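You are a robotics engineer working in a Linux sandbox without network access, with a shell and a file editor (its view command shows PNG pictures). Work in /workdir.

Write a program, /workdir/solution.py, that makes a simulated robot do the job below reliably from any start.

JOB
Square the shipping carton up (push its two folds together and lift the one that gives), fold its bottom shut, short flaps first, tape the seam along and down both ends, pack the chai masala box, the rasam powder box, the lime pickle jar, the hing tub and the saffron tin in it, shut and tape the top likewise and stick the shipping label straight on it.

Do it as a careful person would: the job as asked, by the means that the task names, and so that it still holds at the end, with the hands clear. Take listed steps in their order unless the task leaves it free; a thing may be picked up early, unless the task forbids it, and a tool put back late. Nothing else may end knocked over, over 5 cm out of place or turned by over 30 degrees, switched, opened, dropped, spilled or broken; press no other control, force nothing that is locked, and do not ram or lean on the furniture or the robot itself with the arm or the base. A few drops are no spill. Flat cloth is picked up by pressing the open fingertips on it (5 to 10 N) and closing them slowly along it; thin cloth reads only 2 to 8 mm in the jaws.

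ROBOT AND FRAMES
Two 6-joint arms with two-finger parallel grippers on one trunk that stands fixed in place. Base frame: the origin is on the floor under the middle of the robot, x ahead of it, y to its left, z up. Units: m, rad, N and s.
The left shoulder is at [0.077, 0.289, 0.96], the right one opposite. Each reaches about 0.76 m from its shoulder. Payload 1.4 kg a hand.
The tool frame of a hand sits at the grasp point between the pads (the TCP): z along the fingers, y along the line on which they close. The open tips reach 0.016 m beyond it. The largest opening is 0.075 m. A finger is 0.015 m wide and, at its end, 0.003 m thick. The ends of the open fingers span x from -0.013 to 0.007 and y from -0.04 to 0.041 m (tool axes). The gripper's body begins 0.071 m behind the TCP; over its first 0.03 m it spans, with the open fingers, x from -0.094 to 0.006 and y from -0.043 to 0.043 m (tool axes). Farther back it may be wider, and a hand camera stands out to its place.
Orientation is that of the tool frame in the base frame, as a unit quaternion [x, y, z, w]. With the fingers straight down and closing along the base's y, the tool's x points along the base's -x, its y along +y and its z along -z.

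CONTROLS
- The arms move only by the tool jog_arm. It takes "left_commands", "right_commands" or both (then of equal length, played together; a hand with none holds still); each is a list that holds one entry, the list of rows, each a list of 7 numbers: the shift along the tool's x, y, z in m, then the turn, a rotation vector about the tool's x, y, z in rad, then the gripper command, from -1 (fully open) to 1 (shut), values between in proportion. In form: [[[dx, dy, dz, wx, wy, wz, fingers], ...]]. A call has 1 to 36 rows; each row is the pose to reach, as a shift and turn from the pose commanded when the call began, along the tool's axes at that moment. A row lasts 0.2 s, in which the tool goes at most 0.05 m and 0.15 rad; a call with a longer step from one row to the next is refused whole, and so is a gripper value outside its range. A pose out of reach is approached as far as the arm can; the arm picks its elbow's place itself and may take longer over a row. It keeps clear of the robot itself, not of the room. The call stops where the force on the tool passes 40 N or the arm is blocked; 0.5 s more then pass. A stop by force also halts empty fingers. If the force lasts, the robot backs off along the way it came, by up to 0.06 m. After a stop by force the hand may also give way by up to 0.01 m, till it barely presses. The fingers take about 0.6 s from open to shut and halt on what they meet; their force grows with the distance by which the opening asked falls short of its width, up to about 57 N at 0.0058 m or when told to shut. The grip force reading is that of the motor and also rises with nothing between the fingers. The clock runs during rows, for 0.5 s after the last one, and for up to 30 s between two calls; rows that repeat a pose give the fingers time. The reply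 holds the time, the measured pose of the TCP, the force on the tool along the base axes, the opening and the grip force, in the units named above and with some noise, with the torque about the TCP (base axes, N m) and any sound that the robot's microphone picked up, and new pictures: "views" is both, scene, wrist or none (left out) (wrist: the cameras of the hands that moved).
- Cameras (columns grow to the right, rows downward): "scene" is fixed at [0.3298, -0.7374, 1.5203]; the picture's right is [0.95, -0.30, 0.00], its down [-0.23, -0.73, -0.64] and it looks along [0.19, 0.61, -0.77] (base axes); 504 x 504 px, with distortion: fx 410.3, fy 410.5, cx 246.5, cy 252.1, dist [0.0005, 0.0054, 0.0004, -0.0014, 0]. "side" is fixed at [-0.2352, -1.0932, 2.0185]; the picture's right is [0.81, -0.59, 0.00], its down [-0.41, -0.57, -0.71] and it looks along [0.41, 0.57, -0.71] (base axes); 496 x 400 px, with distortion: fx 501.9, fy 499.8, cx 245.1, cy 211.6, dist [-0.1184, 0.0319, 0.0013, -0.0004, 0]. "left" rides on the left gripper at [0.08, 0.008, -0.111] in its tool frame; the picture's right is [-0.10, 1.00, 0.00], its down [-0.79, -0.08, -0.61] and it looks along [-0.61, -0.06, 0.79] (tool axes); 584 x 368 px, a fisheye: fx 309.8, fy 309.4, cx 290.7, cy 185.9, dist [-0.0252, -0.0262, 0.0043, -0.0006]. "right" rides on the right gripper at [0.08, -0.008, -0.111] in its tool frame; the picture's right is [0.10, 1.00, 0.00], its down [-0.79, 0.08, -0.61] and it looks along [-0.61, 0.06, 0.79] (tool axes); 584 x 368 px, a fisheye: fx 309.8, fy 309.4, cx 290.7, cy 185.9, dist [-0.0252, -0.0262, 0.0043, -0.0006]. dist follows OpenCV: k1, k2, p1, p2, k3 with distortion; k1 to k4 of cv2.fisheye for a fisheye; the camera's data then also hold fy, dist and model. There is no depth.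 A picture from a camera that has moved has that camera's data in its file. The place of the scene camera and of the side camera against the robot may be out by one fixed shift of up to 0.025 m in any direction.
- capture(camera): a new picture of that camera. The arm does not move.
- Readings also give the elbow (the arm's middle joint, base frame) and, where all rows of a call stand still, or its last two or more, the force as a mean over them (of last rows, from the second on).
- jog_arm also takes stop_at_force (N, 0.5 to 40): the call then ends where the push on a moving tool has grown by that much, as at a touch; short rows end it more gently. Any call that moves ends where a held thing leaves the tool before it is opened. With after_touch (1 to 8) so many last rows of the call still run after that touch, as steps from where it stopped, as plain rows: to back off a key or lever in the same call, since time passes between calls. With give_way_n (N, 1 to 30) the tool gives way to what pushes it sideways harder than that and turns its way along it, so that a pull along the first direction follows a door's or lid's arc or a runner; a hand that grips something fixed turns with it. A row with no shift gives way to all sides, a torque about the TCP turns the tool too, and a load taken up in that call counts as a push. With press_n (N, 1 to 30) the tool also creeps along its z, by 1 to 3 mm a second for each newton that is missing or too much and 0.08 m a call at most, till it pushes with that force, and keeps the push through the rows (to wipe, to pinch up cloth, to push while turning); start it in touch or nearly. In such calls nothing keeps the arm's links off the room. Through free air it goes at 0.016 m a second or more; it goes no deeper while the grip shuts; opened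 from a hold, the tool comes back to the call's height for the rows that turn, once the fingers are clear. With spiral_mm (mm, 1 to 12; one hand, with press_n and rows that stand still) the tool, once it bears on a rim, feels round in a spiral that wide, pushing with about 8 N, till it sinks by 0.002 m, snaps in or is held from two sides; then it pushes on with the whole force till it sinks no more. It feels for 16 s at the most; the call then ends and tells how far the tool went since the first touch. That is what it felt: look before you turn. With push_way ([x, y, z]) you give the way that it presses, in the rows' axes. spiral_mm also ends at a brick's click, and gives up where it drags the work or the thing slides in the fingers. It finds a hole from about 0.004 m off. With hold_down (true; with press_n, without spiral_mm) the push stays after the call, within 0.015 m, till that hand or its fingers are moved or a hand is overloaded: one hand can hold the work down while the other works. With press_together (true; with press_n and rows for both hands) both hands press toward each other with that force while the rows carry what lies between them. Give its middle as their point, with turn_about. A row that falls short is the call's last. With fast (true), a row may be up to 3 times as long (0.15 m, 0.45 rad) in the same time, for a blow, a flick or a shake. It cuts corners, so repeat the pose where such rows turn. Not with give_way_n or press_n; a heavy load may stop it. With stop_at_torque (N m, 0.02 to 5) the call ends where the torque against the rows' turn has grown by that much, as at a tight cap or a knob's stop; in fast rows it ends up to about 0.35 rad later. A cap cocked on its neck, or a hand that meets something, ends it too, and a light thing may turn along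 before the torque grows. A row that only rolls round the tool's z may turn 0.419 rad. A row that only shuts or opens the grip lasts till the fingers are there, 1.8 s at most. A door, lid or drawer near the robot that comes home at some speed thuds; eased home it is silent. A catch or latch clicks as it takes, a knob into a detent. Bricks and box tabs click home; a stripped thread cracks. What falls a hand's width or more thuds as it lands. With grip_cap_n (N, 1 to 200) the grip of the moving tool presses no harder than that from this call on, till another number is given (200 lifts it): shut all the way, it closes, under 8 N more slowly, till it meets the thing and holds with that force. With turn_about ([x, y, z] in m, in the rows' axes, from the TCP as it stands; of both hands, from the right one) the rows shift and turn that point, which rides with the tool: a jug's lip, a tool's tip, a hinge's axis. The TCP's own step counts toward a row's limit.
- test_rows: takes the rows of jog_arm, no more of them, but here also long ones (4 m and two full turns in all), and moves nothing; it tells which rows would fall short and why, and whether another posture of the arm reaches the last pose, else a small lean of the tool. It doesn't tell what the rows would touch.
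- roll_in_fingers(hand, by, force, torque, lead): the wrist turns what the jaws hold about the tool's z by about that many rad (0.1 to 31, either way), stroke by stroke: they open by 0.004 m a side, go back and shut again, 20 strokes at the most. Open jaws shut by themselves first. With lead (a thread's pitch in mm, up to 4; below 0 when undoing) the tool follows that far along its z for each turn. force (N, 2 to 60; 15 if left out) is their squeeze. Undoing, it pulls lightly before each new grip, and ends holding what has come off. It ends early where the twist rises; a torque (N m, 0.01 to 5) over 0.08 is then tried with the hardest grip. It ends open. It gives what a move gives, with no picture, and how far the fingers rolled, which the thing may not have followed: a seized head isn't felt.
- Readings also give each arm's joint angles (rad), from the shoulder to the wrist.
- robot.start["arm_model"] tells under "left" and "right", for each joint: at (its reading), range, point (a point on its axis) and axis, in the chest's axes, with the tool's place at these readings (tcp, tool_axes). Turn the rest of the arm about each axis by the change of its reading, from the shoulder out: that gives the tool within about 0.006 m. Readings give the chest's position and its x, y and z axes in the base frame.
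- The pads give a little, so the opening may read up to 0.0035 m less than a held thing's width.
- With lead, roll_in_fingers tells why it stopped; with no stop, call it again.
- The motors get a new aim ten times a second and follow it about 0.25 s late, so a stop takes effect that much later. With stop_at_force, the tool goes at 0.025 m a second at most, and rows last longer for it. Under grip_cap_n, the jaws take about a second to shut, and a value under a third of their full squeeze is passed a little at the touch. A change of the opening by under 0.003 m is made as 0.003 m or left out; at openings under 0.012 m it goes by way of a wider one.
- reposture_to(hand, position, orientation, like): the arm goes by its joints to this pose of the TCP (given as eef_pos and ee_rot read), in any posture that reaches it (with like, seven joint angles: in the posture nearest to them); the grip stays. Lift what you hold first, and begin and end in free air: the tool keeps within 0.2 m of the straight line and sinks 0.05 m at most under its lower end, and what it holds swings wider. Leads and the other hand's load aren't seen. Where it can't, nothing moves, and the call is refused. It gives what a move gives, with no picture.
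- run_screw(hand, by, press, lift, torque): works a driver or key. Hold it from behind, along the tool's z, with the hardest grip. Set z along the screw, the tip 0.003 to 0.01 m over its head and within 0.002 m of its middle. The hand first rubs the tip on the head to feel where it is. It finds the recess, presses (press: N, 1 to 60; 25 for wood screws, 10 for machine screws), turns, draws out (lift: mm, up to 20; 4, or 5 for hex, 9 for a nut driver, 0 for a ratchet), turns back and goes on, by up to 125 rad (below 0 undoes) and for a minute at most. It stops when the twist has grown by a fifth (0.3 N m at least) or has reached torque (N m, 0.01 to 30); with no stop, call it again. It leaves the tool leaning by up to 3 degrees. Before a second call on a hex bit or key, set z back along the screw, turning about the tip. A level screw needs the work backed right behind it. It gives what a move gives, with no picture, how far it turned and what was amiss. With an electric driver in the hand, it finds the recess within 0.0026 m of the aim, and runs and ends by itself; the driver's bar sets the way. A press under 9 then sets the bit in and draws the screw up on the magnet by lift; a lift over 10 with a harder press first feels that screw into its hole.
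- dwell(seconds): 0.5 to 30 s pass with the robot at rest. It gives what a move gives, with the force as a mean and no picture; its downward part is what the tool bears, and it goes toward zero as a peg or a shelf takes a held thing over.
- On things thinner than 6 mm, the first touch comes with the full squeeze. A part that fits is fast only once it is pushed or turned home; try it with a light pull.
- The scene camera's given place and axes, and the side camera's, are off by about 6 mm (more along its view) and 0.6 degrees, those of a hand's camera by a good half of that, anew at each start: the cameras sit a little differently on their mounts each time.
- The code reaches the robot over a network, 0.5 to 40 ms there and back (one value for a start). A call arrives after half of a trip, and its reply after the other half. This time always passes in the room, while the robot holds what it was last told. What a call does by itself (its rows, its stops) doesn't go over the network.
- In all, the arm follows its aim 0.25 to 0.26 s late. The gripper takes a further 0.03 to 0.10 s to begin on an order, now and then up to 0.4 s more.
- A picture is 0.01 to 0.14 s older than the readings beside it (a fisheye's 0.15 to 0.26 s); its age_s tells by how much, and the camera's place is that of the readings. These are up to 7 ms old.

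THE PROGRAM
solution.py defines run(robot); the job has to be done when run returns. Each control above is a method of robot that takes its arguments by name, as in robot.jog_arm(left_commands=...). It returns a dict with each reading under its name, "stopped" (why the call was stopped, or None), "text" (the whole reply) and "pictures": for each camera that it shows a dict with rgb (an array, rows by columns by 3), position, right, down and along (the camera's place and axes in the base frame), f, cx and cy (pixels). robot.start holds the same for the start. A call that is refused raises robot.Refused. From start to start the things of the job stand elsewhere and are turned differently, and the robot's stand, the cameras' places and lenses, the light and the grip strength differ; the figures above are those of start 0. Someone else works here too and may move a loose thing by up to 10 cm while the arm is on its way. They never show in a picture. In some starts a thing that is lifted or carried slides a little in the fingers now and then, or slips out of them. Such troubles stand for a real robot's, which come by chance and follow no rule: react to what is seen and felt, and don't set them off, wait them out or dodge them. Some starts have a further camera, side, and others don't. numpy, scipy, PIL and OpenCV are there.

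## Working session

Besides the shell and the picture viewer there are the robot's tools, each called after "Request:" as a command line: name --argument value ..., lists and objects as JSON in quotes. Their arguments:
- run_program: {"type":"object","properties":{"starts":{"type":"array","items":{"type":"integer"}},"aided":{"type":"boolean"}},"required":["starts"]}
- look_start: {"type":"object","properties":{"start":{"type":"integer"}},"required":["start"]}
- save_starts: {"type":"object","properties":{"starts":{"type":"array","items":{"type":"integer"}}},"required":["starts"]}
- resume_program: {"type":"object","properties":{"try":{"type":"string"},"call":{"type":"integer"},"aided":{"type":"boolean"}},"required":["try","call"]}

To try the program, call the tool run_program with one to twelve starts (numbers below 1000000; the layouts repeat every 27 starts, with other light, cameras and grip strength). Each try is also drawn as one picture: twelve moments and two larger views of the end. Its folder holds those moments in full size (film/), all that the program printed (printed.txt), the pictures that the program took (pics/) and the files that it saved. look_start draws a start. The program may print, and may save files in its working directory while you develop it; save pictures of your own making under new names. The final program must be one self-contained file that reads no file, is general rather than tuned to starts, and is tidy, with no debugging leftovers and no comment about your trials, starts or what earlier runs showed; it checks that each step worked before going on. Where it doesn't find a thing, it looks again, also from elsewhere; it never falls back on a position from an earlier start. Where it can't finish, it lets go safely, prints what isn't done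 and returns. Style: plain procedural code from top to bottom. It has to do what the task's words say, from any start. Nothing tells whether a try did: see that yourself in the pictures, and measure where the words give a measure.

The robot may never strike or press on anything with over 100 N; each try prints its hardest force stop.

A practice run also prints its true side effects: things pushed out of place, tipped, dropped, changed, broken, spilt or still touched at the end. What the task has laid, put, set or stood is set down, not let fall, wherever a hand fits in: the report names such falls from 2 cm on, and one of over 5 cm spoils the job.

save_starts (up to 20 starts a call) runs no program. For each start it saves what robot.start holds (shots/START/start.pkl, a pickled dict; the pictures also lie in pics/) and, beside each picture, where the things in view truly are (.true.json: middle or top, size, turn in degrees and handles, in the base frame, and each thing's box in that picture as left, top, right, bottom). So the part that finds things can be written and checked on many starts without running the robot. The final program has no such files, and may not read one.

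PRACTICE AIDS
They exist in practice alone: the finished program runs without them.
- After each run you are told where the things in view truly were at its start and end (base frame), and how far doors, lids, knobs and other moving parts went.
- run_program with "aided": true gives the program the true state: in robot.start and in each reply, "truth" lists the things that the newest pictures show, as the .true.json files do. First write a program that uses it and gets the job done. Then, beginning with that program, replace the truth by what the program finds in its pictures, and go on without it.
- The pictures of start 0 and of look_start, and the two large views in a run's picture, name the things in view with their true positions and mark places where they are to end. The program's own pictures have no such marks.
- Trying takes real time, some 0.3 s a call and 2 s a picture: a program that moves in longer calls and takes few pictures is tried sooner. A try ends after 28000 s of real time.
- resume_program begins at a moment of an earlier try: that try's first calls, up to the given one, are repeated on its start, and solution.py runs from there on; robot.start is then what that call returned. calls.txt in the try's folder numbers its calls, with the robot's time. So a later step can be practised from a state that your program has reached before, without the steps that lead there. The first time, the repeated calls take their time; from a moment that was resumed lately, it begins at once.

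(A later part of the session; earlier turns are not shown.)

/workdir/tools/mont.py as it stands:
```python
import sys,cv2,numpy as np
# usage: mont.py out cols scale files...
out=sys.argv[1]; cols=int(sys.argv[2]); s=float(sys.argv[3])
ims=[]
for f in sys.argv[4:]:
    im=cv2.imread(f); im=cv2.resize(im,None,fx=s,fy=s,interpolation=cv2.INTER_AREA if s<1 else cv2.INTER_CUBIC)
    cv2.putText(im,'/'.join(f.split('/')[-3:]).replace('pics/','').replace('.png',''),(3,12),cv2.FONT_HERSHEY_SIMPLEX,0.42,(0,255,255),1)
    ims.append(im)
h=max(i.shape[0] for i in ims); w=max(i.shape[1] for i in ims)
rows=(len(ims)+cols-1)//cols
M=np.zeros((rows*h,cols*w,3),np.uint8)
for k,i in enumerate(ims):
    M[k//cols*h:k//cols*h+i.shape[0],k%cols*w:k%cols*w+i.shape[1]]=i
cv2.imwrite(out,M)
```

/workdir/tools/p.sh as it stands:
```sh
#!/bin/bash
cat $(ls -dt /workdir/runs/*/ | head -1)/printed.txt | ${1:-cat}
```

```bash
cd /workdir; tools/p.sh | head -8; d=$(ls -dt runs/*/ | head -1); python3 tools/mont.py v/a.png 3 1.1 $(ls $d/pics/*.png | tail -6)
```

```text
[20 46s] grip r p [ 0.443 -0.549  0.766] err [ 1.  0. -0.] rot [-0.1  0.1  0. ] F [-5.3, 4.3, 1.0] w 0.0219 59.5
[21 47s] lift r p [ 0.438 -0.545  0.781] err [ -4.   4. -15.] rot [1.1 1.8 0.2] F [0.2, 0.3, -7.9] w 0.0219 58.7
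   gun lift {'centre': [0.481, -0.521, 0.782], 'size': [0.307, 0.125, 0.058], 'yaw': 10.0, 'tilt': 2, 'foot_top_z': [0.746, 0.817], 'handles': [[0.392, -0.554, 0.784]]}
[22 49s] turned r p [ 0.494 -0.609  0.793] err [-0. -2. -3.] rot [-0.9  0.9 -0.4] F [-8.5, 5.6, -3.7] w 0.0219 59.0
   gun turned {'centre': [0.518, -0.565, 0.795], 'size': [0.307, 0.125, 0.058], 'yaw': 39.0, 'tilt': 1, 'foot_top_z': [0.762, 0.827], 'handles': [[0.457, -0.637, 0.797]]}
   !! reach right 0 -0.053 [-0.63  1.3   0.24  1.53  1.32 -1.31] [ 0.4939 -0.6067  0.886 ]
   !! reach right 0 -0.141 [-0.63  1.25  0.24  1.59  1.32 -1.31] [ 0.4939 -0.6067  0.886 ]
   gun put {'centre': [0.52, -0.565, 0.769], 'size': [0.307, 0.125, 0.058], 'yaw': 39.0, 'tilt': 0, 'foot_top_z': [0.74, 0.798], 'handles': [[0.459, -0.638, 0.769]]}
```

View /workdir/v/a.png

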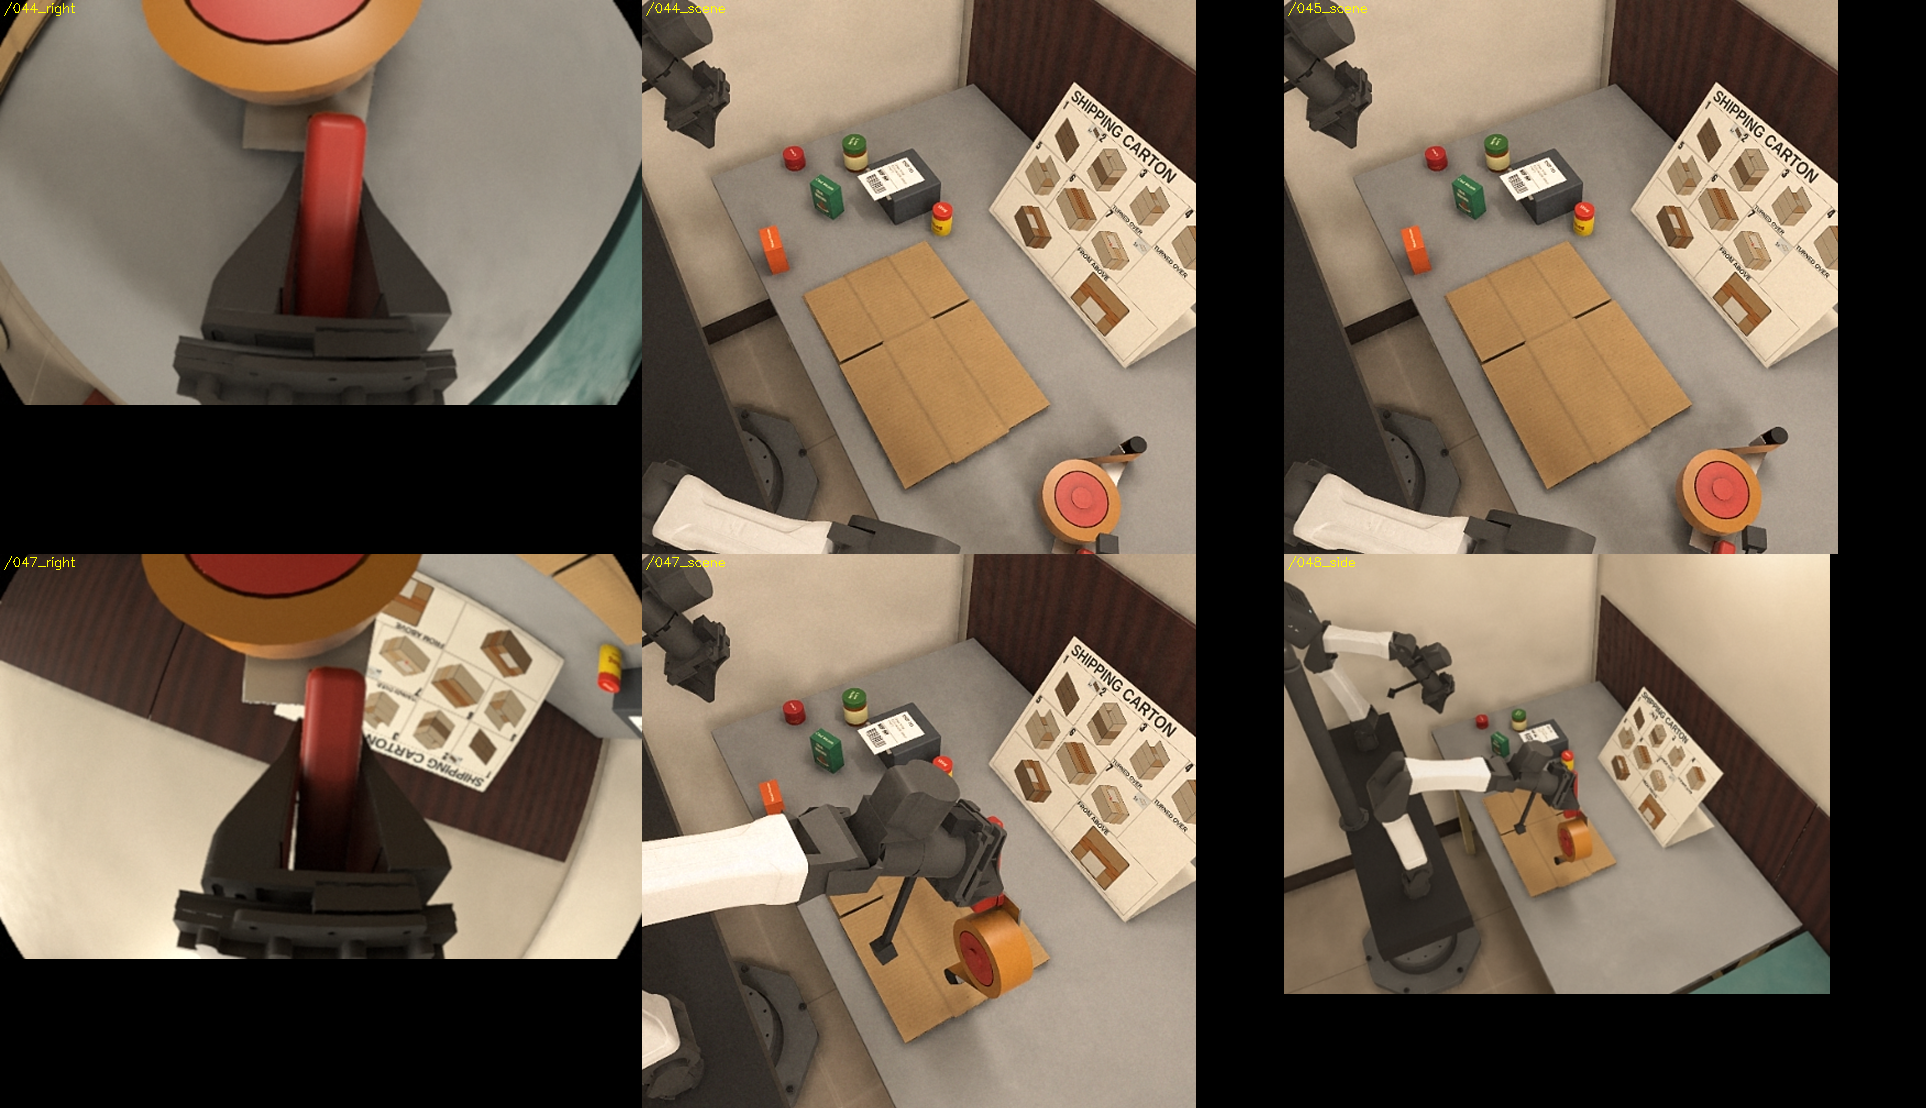

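```bash
cd /workdir; ls; ls dev tools runs
```

```text
cmd
dev
exp1.py
pics
runs
shots
solution.py
start0
tools
v
dev:
__pycache__
calib.py
dbg.py
geo.py
motion.py
vision.py

runs:
003_start0
004_start0
004_start1
005_start0
005_start1
006_start0
007_start5
008_start5
009_start5
010_start0
010_start1
010_start5
011_start5
012_start5
013_start5
014_start5
015_start5
016_start5
017_start5
018_start5
019_start5
020_start5
021_start5
022_start5
023_start5

tools:
design.py
errmodel.py
gunsearch.py
last.sh
mont.py
ortho.py
p.sh
plan.py
pnp.py
t.py
test_adj.py
test_flat.py
up.py
```

```bash
cd /workdir; cat dev/geo.py dev/motion.py
```

```text
import math
import numpy as np
import cv2
from scipy.spatial.transform import Rotation as Rot

np.set_printoptions(precision=4, suppress=True, linewidth=160)
X, Y, Z = np.eye(3)
deg = math.radians


def V(*a):
    return np.array(a, float)


def unit(v):
    v = np.asarray(v, float)
    return v / np.linalg.norm(v)


def turned(v):
    return cv2.Rodrigues(np.asarray(v, float))[0]


def rot(axis, angle):
    return turned(unit(axis) * angle)


def rotvec(R):
    return Rot.from_matrix(R).as_rotvec()


def frame(z, y=None, x=None):
    z = unit(z)
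    if y is None:
        y = np.cross(z, x)
    y = unit(y - z * (z @ y))
    return np.column_stack([np.cross(y, z), y, z])


DOWN = frame(-Z, Y)
LIM = np.array([[-2.583, 3.019], [-1.535, 2.059], [0.035, 3.054], [-1.535, 1.535], [0.035, 3.106], [-2.059, 2.059]])


def ik(hand, p, R):
    s = 1.0 if hand == 'right' else -1.0
    w = p + R @ V(-0.044, 0, -0.1663) - V(0.06, -0.3 * s, 0.96)
    a = math.atan2(w[1], w[0])
    L = rot(Z, -a) @ R
    yaw = math.asin(max(-1, min(1, L[1, 2])))
    pitch = math.atan2(-L[2, 2], L[0, 2])
    if pitch < -math.pi / 2:
        pitch += 2 * math.pi
    M = (rot(Y, pitch) @ rot(Z, yaw)).T @ L
    roll = math.atan2(M[2, 1], M[1, 1])
    r = math.hypot(w[0], w[1]) - 0.02 - 0.074 * math.cos(pitch)
    h = w[2] + 0.074 * math.sin(pitch)
    l1, l2, d = 0.264, 0.25224, math.hypot(r, h)
    c = (d * d - l1 * l1 - l2 * l2) / (2 * l1 * l2)
    e = math.acos(max(-1, min(1, c)))
    q2 = math.atan2(r, h) - math.atan2(l2 * math.sin(e), l1 + l2 * math.cos(e))
    q3 = e + 0.24017
    q4 = pitch - q2 - (q3 - math.pi / 2)
    q = V(s * a, q2, q3, q4, math.pi / 2 - s * yaw, s * roll)
    margin = min((q - LIM[:, 0]).min(), (LIM[:, 1] - q).min(), e if c < 1 else (l1 + l2 - d) * 10)
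    return q, margin


def fk(hand, q, jac=False):
    s = 1.0 if hand == 'right' else -1.0
    p, R = V(0.06, -0.3 * s, 0.96), np.eye(3)
    pts, axes = [], []
    for off, ax, a in ((V(0, 0, 0), s * Z, q[0]), (V(0.02, 0, 0), Y, q[1]), (V(0, 0, 0.264), Y, q[2] - math.pi / 2),
                       (V(0.245, 0, 0.06), Y, q[3]), (V(0.074, 0, 0), -s * Z, q[4] - math.pi / 2), (V(0, 0, 0), s * X, q[5])):
        p = p + R @ off
        pts.append(p)
        axes.append(R @ ax)
        R = R @ rot(ax, a)
    p, R = p + R @ V(0.1663, 0, -0.044), R @ np.column_stack([-Z, Y, X])
    if jac:
        return p, R, np.array([[*np.cross(a, p - o), *a] for o, a in zip(pts, axes)]).T
    return p, R




def cam_of(pic):
    """Camera record: place, axes (columns right, down, along) and lens."""
    A = np.column_stack([pic['right'], pic['down'], pic['along']]).astype(float)
    u, _, vt = np.linalg.svd(A)
    return dict(p=np.array(pic['position'], float), R=u @ vt, f=V(pic['f'], pic.get('fy', pic['f'])), c=V(pic['cx'], pic['cy']),
                k=np.array(pic.get('dist', [0] * 5), float), fish=pic.get('model') == 'fisheye', rgb=pic.get('rgb'))


def project(cam, P):
    Q = (np.asarray(P, float) - cam['p']) @ cam['R']
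    k = cam['k']
    if cam['fish']:
        r = np.hypot(Q[..., 0], Q[..., 1]) + 1e-12
        t = np.arctan2(r, Q[..., 2])
        u = np.minimum(t, 1.45) ** 2
        xy = Q[..., :2] * (t * (1 + u * (k[0] + u * (k[1] + u * (k[2] + u * k[3])))) / r)[..., None]
    else:
        w = np.maximum(Q[..., 2], 1e-3)
        x, y = Q[..., 0] / w, Q[..., 1] / w
        u = np.minimum(x * x + y * y, 1.5)
        g = 1 + u * (k[0] + u * (k[1] + u * k[4]))
        xy = np.stack([x * g + 2 * k[2] * x * y + k[3] * (u + 2 * x * x), y * g + k[2] * (u + 2 * y * y) + 2 * k[3] * x * y], -1)
    return xy * cam['f'] + cam['c']


def rays(cam, px):
    xy = (np.asarray(px, float) - cam['c']) / cam['f']
    k = cam['k']
    if cam['fish']:
        r = np.hypot(xy[..., 0], xy[..., 1]) + 1e-12
        t = r.copy()
        for _ in range(8):
            u = np.minimum(t, 1.45) ** 2
            t = r / (1 + u * (k[0] + u * (k[1] + u * (k[2] + u * k[3]))))
        d = np.concatenate([xy * (np.sin(t) / r)[..., None], np.cos(t)[..., None]], -1)
    else:
        x, y = xy[..., 0], xy[..., 1]
        for _ in range(8):
            u = x * x + y * y
            g = 1 + u * (k[0] + u * (k[1] + u * k[4]))
            x, y = (xy[..., 0] - 2 * k[2] * x * y - k[3] * (u + 2 * x * x)) / g, (xy[..., 1] - k[2] * (u + 2 * y * y) - 2 * k[3] * x * y) / g
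        d = np.stack([x, y, np.ones_like(x)], -1)
        d /= np.linalg.norm(d, axis=-1, keepdims=True)
    return d @ cam['R'].T


def on_plane(cam, px, z):
    d = rays(cam, px)
    return cam['p'] + d * ((z - cam['p'][2]) / d[..., 2])[..., None]
from geo import *

HANDS = ('left', 'right')
SLACK = V(0.007, 0.019, 0.017, 0.018, 0.018, 0.014)
STIFF = V(80, 80, 80, 10, 10, 10)
BACKLASH = V(0.003, 0.0015, 0.0005, 0.0015, 0.003, 0.004)
# One arm's unknowns: joint offsets (6), sag (4), shift and turn of its root (6), shift and turn of its camera (6).
ARM_MEAN = np.r_[np.zeros(6), 0.008, 0.0, 0.012, 0.012, np.zeros(12)]
ARM_SPREAD = np.r_[0.012, 0.015, 0.02, 0.04, 0.04, 0.03, 0.008, 0.015, 0.01, 0.01, [0.008] * 3, [0.01] * 3, [0.003] * 3, [0.007] * 3]


class State:
    pass


G = State()


def begin(robot):
    G.robot, G.r, G.n = robot, robot.start, 0
    G.cmd, G.q, G.way, G.bias, G.grip, G.arm, G.load, G.mount, G.fixed, G.cast, G.push, G.point = ({} for _ in range(12))
    for h in HANDS:
        G.arm[h], G.load[h], G.grip[h], G.way[h] = ARM_MEAN.copy(), None, -1.0, np.zeros(6)
        G.point[h] = Z * 0.016
        cam, (p, R) = cam_of(G.r['pictures'][h]), read_pose(h)
        G.mount[h] = (R.T @ (cam['p'] - p), R.T @ cam['R'])
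        resync(h)


def read_pose(h):
    return np.array(G.r[h + '_eef_pos'], float), Rot.from_quat(G.r[h + '_ee_rot']).as_matrix()


def weight(h, q):
    """Rough torques of the arm's own weight on its joints."""
    p, R, J = fk(h, q, True)
    F = -Z * 11.8
    t = J.T @ np.r_[F, np.cross(R @ V(-0.04, 0, -0.12), F)]
    upper, fore = 0.264 * math.sin(q[1]), 0.176 * math.sin(q[1] + q[2] - 0.24)
    return V(0, (t[1] + 19.1 * upper + 12.8 * fore) / 8, (t[2] + 12.8 * fore) / 4, t[3], t[4], 0)


def unseen(h, q, way, arm):
    """What the joints truly stand beyond their readings: offsets, sag and backlash."""
    return arm[:6] + np.r_[0, arm[6:10], 0] * weight(h, q) - BACKLASH * way


def root(h):
    return V(0.06, 0.3 if h == 'left' else -0.3, 0.96)


def place_of(h, q, arm=None):
    arm = G.arm[h] if arm is None else arm
    p, R = fk(h, q)
    B = turned(arm[13:16])
    return root(h) + B @ (p - root(h)) + arm[10:13], B @ R


def solve(h, p, R):
    B = turned(G.arm[h][13:16])
    return ik(h, root(h) + B.T @ (p - G.arm[h][10:13] - root(h)), B.T @ R)


def joints(h):
    q = ik(h, *read_pose(h))[0]
    return q + unseen(h, q, G.way[h], G.arm[h])


def pose(h):
    return place_of(h, joints(h))


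def aim(h):
    return place_of(h, G.q[h])


def resync(h):
    G.cmd[h], G.q[h], G.way[h], G.bias[h], G.push[h] = read_pose(h), joints(h), np.zeros(6), np.zeros(6), np.zeros(3)


def eye(h, p, R, arm=None):
    """Place and axes of a hand's camera when the tool stands at p, R."""
    arm = G.arm[h] if arm is None else arm
    return p + R @ (G.mount[h][0] + arm[16:19]), R @ turned(arm[19:22]) @ G.mount[h][1]


def view(name):
    """The newest picture of a camera, with its calibrated place."""
    cam = cam_of(G.r['pictures'][name])
    if name in HANDS:
        cam['p'], cam['R'] = eye(name, *pose(name))
        cam['q'], cam['way'] = ik(name, *read_pose(name))[0], G.way[name]
    elif name in G.fixed:
        cam['p'], cam['R'] = G.fixed[name]
    cam['name'] = name
    return cam


def sag(h, q, push):
    """How far the joints' aims must lead to bear the load and to push with the fingertips."""
    p, R, J = fk(h, q, True)
    wrench = np.r_[push, np.cross(R @ G.point[h], push)]
    if G.load[h]:
        F = Z * G.load[h][0] * 9.81
        wrench += np.r_[F, np.cross(R @ G.load[h][1], F)]
    return J.T @ wrench / STIFF


def between(a, b, t):
    return a[0] + (b[0] - a[0]) * t, a[1] @ turned(rotvec(a[1].T @ b[1]) * t)


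def span(a, b, step, turn):
    return max(1, math.ceil(np.linalg.norm(b[0] - a[0]) / step - 1e-6), math.ceil(np.linalg.norm(rotvec(a[1].T @ b[1])) / turn - 1e-6))


def go(ways, step=0.035, turn=0.12, **kw):
    """ways: {hand: [(p, R[, grip]), ...]}; the hands pass their way points together."""
    last = {h: (*aim(h), G.grip[h]) for h in ways}
    track = {h: [] for h in ways}
    for i in range(max(len(w) for w in ways.values())):
        nxt = {}
        for h, w in ways.items():
            e = w[min(i, len(w) - 1)]
            nxt[h] = (np.asarray(e[0], float), e[1], e[2] if len(e) > 2 else last[h][2])
        n = max(span(last[h], nxt[h], step, turn) for h in ways)
        for h in ways:
            for k in range(1, n + 1):
                q, m = solve(h, *between(last[h], nxt[h], k / n))
                if m < 0.03:
                    print('   !! reach', h, i, round(m, 3), q.round(2), nxt[h][0])
                track[h].append((q, nxt[h][2]))
        last = nxt
    return drive(track, **kw)


def drive(track, push=None, **kw):
    """Plays joint tracks, with the aims led by the joints' friction and the load's sag."""
    steps, prev = [], dict(G.cmd)
    way, q0 = dict(G.way), dict(G.q)
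    count, before = len(next(iter(track.values()))), dict(G.push)
    G.push.update({h: np.asarray(f, float) for h, f in (push or {}).items()})
    for i in range(count):
        now = {}
        for h in track:
            q, g = track[h][i]
            way[h] = np.clip(way[h] + (q - q0[h]) / 0.004, -1, 1)
            q0[h] = q
            qc = q - unseen(h, q, way[h], G.arm[h]) + SLACK * way[h] + G.bias[h] + sag(h, q, before[h] + (G.push[h] - before[h]) * (i + 1) / count)
            qc = np.clip(qc, LIM[:, 0] + V(0.01, 0.01, 0.26, 0.01, 0.03, 0.01), LIM[:, 1] - V(0.01, 0.01, 0.01, 0.01, 0.03, 0.01))
            now[h] = (fk(h, qc), g, q, way[h])
        n = max(span(prev[h], now[h][0], 0.048, 0.145) for h in track)
        for k in range(1, n + 1):
            steps.append({h: (between(prev[h], now[h][0], k / n), *now[h][1:]) for h in track})
        prev = {h: now[h][0] for h in track}
    views = kw.pop('views', None)
    for i in range(0, len(steps), 36):
        part, args = steps[i:i + 36], {}
        for h in track:
            p0, R0 = G.cmd[h]
            args[h + '_commands'] = [[[*map(float, R0.T @ (s[h][0][0] - p0)), *map(float, rotvec(R0.T @ s[h][0][1])), float(s[h][1])] for s in part]]
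        if views and i + 36 >= len(steps):
            args['views'] = views
        G.r = G.robot.jog_arm(**args, **kw)
        G.n += 1
        for h in track:
            G.cmd[h], G.grip[h], G.q[h], G.way[h] = part[-1][h]
        if G.r['stopped'] or 'out of reach' in G.r['text']:
            print('   stopped:', G.r['stopped'], [l for l in G.r['text'].split('\n') if 'out of reach' in l])
            if G.r['stopped']:
                for h in track:
                    resync(h)
                break
        known = ('stops so far', 't:', 'left_', 'right_', 'chest', 'left joints', 'right joints')
        extra = [l for l in G.r['text'].split('\n') if not l.startswith(known)]
        if extra:
            print('   note', G.n, extra)
    return G.r


def settle(*hands, tries=2, tol=0.002):
    """Nudges the joints until the readings agree with the aims."""
    for _ in range(tries):
        track = {}
        for h in hands:
            e = G.q[h] - joints(h)
            a, b = aim(h), pose(h)
            if np.linalg.norm(a[0] - b[0]) < tol and np.abs(e).max() < 0.012:
                continue
            big = np.abs(e) > V(0.0015, 0.0015, 0.002, 0.003, 0.004, 0.008)
            same = big & (np.sign(e) == np.sign(G.way[h]))
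            G.bias[h] = G.bias[h] + np.where(same, e, 0.5 * e * big)
            G.way[h] = np.where(big & ~same, np.sign(e), G.way[h])
            track[h] = [(G.q[h], G.grip[h])] * 2
        if not track:
            break
        drive(track)


def move(h, p=None, R=None, g=None, **kw):
    a = aim(h)
    return go({h: [(a[0] if p is None else p, a[1] if R is None else R, G.grip[h] if g is None else g)]}, **kw)


def shift(h, d, **kw):
    return move(h, aim(h)[0] + np.asarray(d, float), **kw)


def fingers(h, g, **kw):
    return drive({h: [(G.q[h], g)] * 2}, **kw)


def bear(push, rows=3, **kw):
    """Stays in place while the hands' pushes change to {hand: force}."""
    return drive({h: [(G.q[h], G.grip[h])] * rows for h in push}, push, **kw)


def snap(name):
    G.n += 1
    G.r = {**G.r, **G.robot.capture(camera=name)}
    return view(name)


def dwell(t):
    G.n += 1
    G.r = G.robot.dwell(seconds=t)


def lean(heading, tilt, roll=0.0):
    """Tool axes: fingers tilted from straight down toward a heading, then rolled (degrees)."""
    return rot(Z, deg(heading)) @ rot(Y, -deg(tilt)) @ DOWN @ rot(Z, deg(roll))


def heading(h, p):
    return math.degrees(math.atan2(p[1] - (0.3 if h == 'left' else -0.3), p[0] - 0.06))


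def tip(p, R, *g):
    return (np.asarray(p, float) - R[:, 2] * 0.016, R, *g)


def swing(goals, grip=None, rate=0.11, hold=0, **kw):
    """Goes by the joints to {hand: (p, R)}."""
    end = {h: solve(h, *g[:2])[0] for h, g in goals.items()}
    n = 1 + int(max(np.abs(end[h] - G.q[h]).max() for h in end) / rate)
    return drive({h: [(G.q[h] + (end[h] - G.q[h]) * min(1, i / n), G.grip[h] if grip is None else grip) for i in range(1, n + hold + 1)] for h in end}, **kw)
```

```bash
cd /workdir; cat solution.py; cat dev/dbg.py; cat dev/calib.py
```

```text
import sys; sys.path.insert(0, '/workdir/dev')
from dbg import *
ROLLER=V(.1415,-.0505,0)
def grasp(gx,t,flip):
    R=rot(Y,-deg(t))@DOWN
    if flip: R=R@rot(Z,math.pi)
    return V(gx,-.019,-.003),R
def gun(p,s,psi):
    a=deg(psi); gx=-math.cos(a)*s-math.sin(a)*Z; gy=-math.sin(a)*s+math.cos(a)*Z
    R=np.column_stack([gx,gy,np.cross(gx,gy)]); return p-R@ROLLER,R
def on(o,g,d=0*Z): return o[0]+o[1]@g[0]+d, o[1]@g[1]
def gunrep(tag):
    t=things().get('red tape gun'); print('   gun',tag,t and {k:t[k] for k in t if k not in('name','box')})
def run(robot):
    restore(robot,'011_start5','cal'); h='right'
    o=(V(.488,-.522,.769),rot(Z,deg(10))); g=grasp(-.05,15,0)
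    swing({h:on(o,g,Z*.1)},grip=-0.3)
    go({h:[on(o,g,Z*.04)]}); settle(h); go({h:[on(o,g)]},step=.015); settle(h)
    fingers(h,1.0); report(h,'grip')
    G.load[h]=(0.3,g[1].T@(V(.02,-.005,0)-g[0]))
    go({h:[on(o,g,Z*.03)]*2},step=.01,views='scene'); report(h,'lift'); gunrep('lift')
    o=(V(.52,-.56,.769),rot(Z,deg(40)))
    go({h:[on(o,g,Z*.03)]*2},step=.02,turn=.08,views='scene'); report(h,'turned'); gunrep('turned')
    go({h:[on(o,g,Z*.004)]},step=.01); G.load[h]=None; go({h:[on(o,g)]*2}); fingers(h,-.3)
    go({h:[on(o,g,Z*.12)]},views='scene'); gunrep('put')
    t=things()['red tape gun']; o=(V(*t['centre'])+V(.001,.004,0),rot(Z,deg(t['yaw'])))
    g=grasp(-.052,30,1)
    swing({h:on(o,g,Z*.12)}); print(G.q[h])
    go({h:[on(o,g,Z*.04)]}); settle(h); go({h:[on(o,g)]},step=.015); settle(h)
    fingers(h,1.0,views='both'); report(h,'grip'); gunrep('grip')
    G.load[h]=(0.3,g[1].T@(V(.02,-.005,0)-g[0]))
    go({h:[on(o,g,Z*.05)]*2},step=.01,views='scene'); report(h,'lift'); gunrep('lift')
    go({h:[on(o,g,Z*.2)]})
    swing({h:on(gun(V(.48,-.36,.85),Y,75),g)},rate=.08,hold=2,views='both'); report(h,'up'); gunrep('up'); print(G.q[h], gun(V(.48,-.36,.85),Y,75))
    snap('side'); G.g=g
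    ckpt('gun')
from calib import *
import pickle, os, glob
def report(h, tag=''):
    p, R = pose(h); a=aim(h)
    print(f'[{G.n} {G.r.get("t",0):.0f}s]', tag, h[0], 'p', p.round(3), 'err', ((p - a[0]) * 1000).round(0), 'rot', np.degrees(rotvec(R @ a[1].T)).round(1),
          'F', G.r[h + '_force'], 'w', G.r[h + '_width'], G.r[h + '_grasp_force'])
def things():
    t=G.r.get('truth') or []
    if isinstance(t,dict): t=t.get('things',t)
    return {x['name']:x for x in t}
def angles(tag='',names=('shipping carton',)):
    T=things()
    print(f'[{G.n} {G.r.get("t",0):.0f}s]',tag, ' '.join(f"{n[16:].replace(' flap','').replace('bottom','B').replace('top','T')}={t['now']:.0f}" for n,t in sorted(T.items()) if 'now' in t),
          *[f"{n[-6:]}:{t.get('centre')} yaw {t.get('yaw')} tilt {t.get('tilt')}" for n,t in T.items() if n in names])
def ckpt(name):
    d={k:v for k,v in G.__dict__.items() if k not in('robot',)}
    pickle.dump(d,open(f'ck_{name}.pkl','wb')); print('== ckpt',name,'call',G.n)
def restore(robot,run,name):
    d=pickle.load(open(glob.glob(f'/workdir/runs/{run}/ck_{name}.pkl')[0],'rb'))
    G.push={h:np.zeros(3) for h in HANDS}; G.point={h:Z*.016 for h in HANDS}; G.__dict__.update(d); G.robot=robot
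    if 'left_eef_pos' not in G.r: dwell(0.5)
from vision import *

# Poses (place, heading, tilt, roll) from which the hands look at the flat carton to calibrate the arms.
SURVEY = {'left': [(0.55, 0.1, 0.91, -20, 20, 30), (0.28, 0.12, 0.92, -30, 0, 90), (0.33, 0.17, 0.91, -110, 50, -10),
                   (0.55, 0.08, 0.99, -60, 70, 80), (0.42, 0.1, 0.94, -20, 70, 70), (0.47, 0.08, 0.92, -10, 60, 60),
                   (0.29, 0.03, 1.0, -90, 60, -70), (0.39, 0.16, 0.94, -100, 50, -110), (0.41, 0.08, 0.94, -110, 10, -120)],
          'right': [(0.33, -0.19, 0.91, -120, 10, -90), (0.46, -0.19, 1.06, 30, 50, 110), (0.31, -0.54, 0.91, 100, 10, 110),
                    (0.5, -0.44, 0.91, 60, 50, 10), (0.33, -0.35, 0.91, 70, 50, 10), (0.29, -0.4, 0.98, 40, 0, -40),
                    (0.58, -0.31, 1.07, -20, 30, -110), (0.41, -0.39, 0.91, 10, 60, -60), (0.39, -0.39, 0.92, -30, 40, -70)]}


def locate_flat():
    """The flat carton as the fixed camera sees it now, or None."""
    cam = snap('scene')
    flat = find_flat([cam])
    if flat is not None and slot_side(cam, flat) < 0:
        flat[2] += math.pi
    return flat


def place_fixed(name, flat):
    """Corrects a fixed camera's place by its view of the flat carton."""
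    cam = snap(name)
    seen = sight_flat(cam, flat)
    if seen:
        A, c = rot(Z, flat[2]), V(*flat[:2], TABLE)
        gap = np.r_[seen[0] - A.T @ (cam['p'] - c), rotvec(seen[1] @ cam['R'].T @ A)]
        W = seen[2].T @ seen[2]
        x = np.linalg.solve(W + np.diag(V(.015, .015, .015, .008, .008, .008) ** -2), W @ gap)
        G.fixed[name] = (cam['p'] + A @ x[:3], turned(A @ x[3:]) @ cam['R'])


def calibrate():
    """Calibrates arms and cameras on the flat carton; returns the carton's place."""
    for name in G.r['pictures']:
        learn_cast(view(name))
    G.watchers = [name for name in G.r['pictures'] if name not in HANDS]
    flat = locate_flat()
    shots = []
    for i in range(len(SURVEY['left'])):
        swing({h: (V(*SURVEY[h][i][:3]), lean(*SURVEY[h][i][3:])) for h in HANDS}, grip=1.0, hold=2, views='wrist')
        shots += [view(h) for h in HANDS]
    for s in shots:
        s['seen'] = sight_flat(s, flat)
    own = {h: [s for s in shots if s['name'] == h] for h in HANDS}
    flat, rms = adjust(shots, {h: (own[h][0], finger_tip(own[h])) for h in HANDS}, flat)
    print('calibrated', flat, rms, [sum(s['seen'] is not None for s in own[h]) for h in HANDS])
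    for h in HANDS:
        resync(h)
    swing({'left': (V(0.3, 0.2, 1.0), lean(-20, 25)), 'right': (V(0.28, -0.42, 1.0), lean(-20, 20))})
    for name in G.watchers:
        place_fixed(name, flat)
    return flat
```

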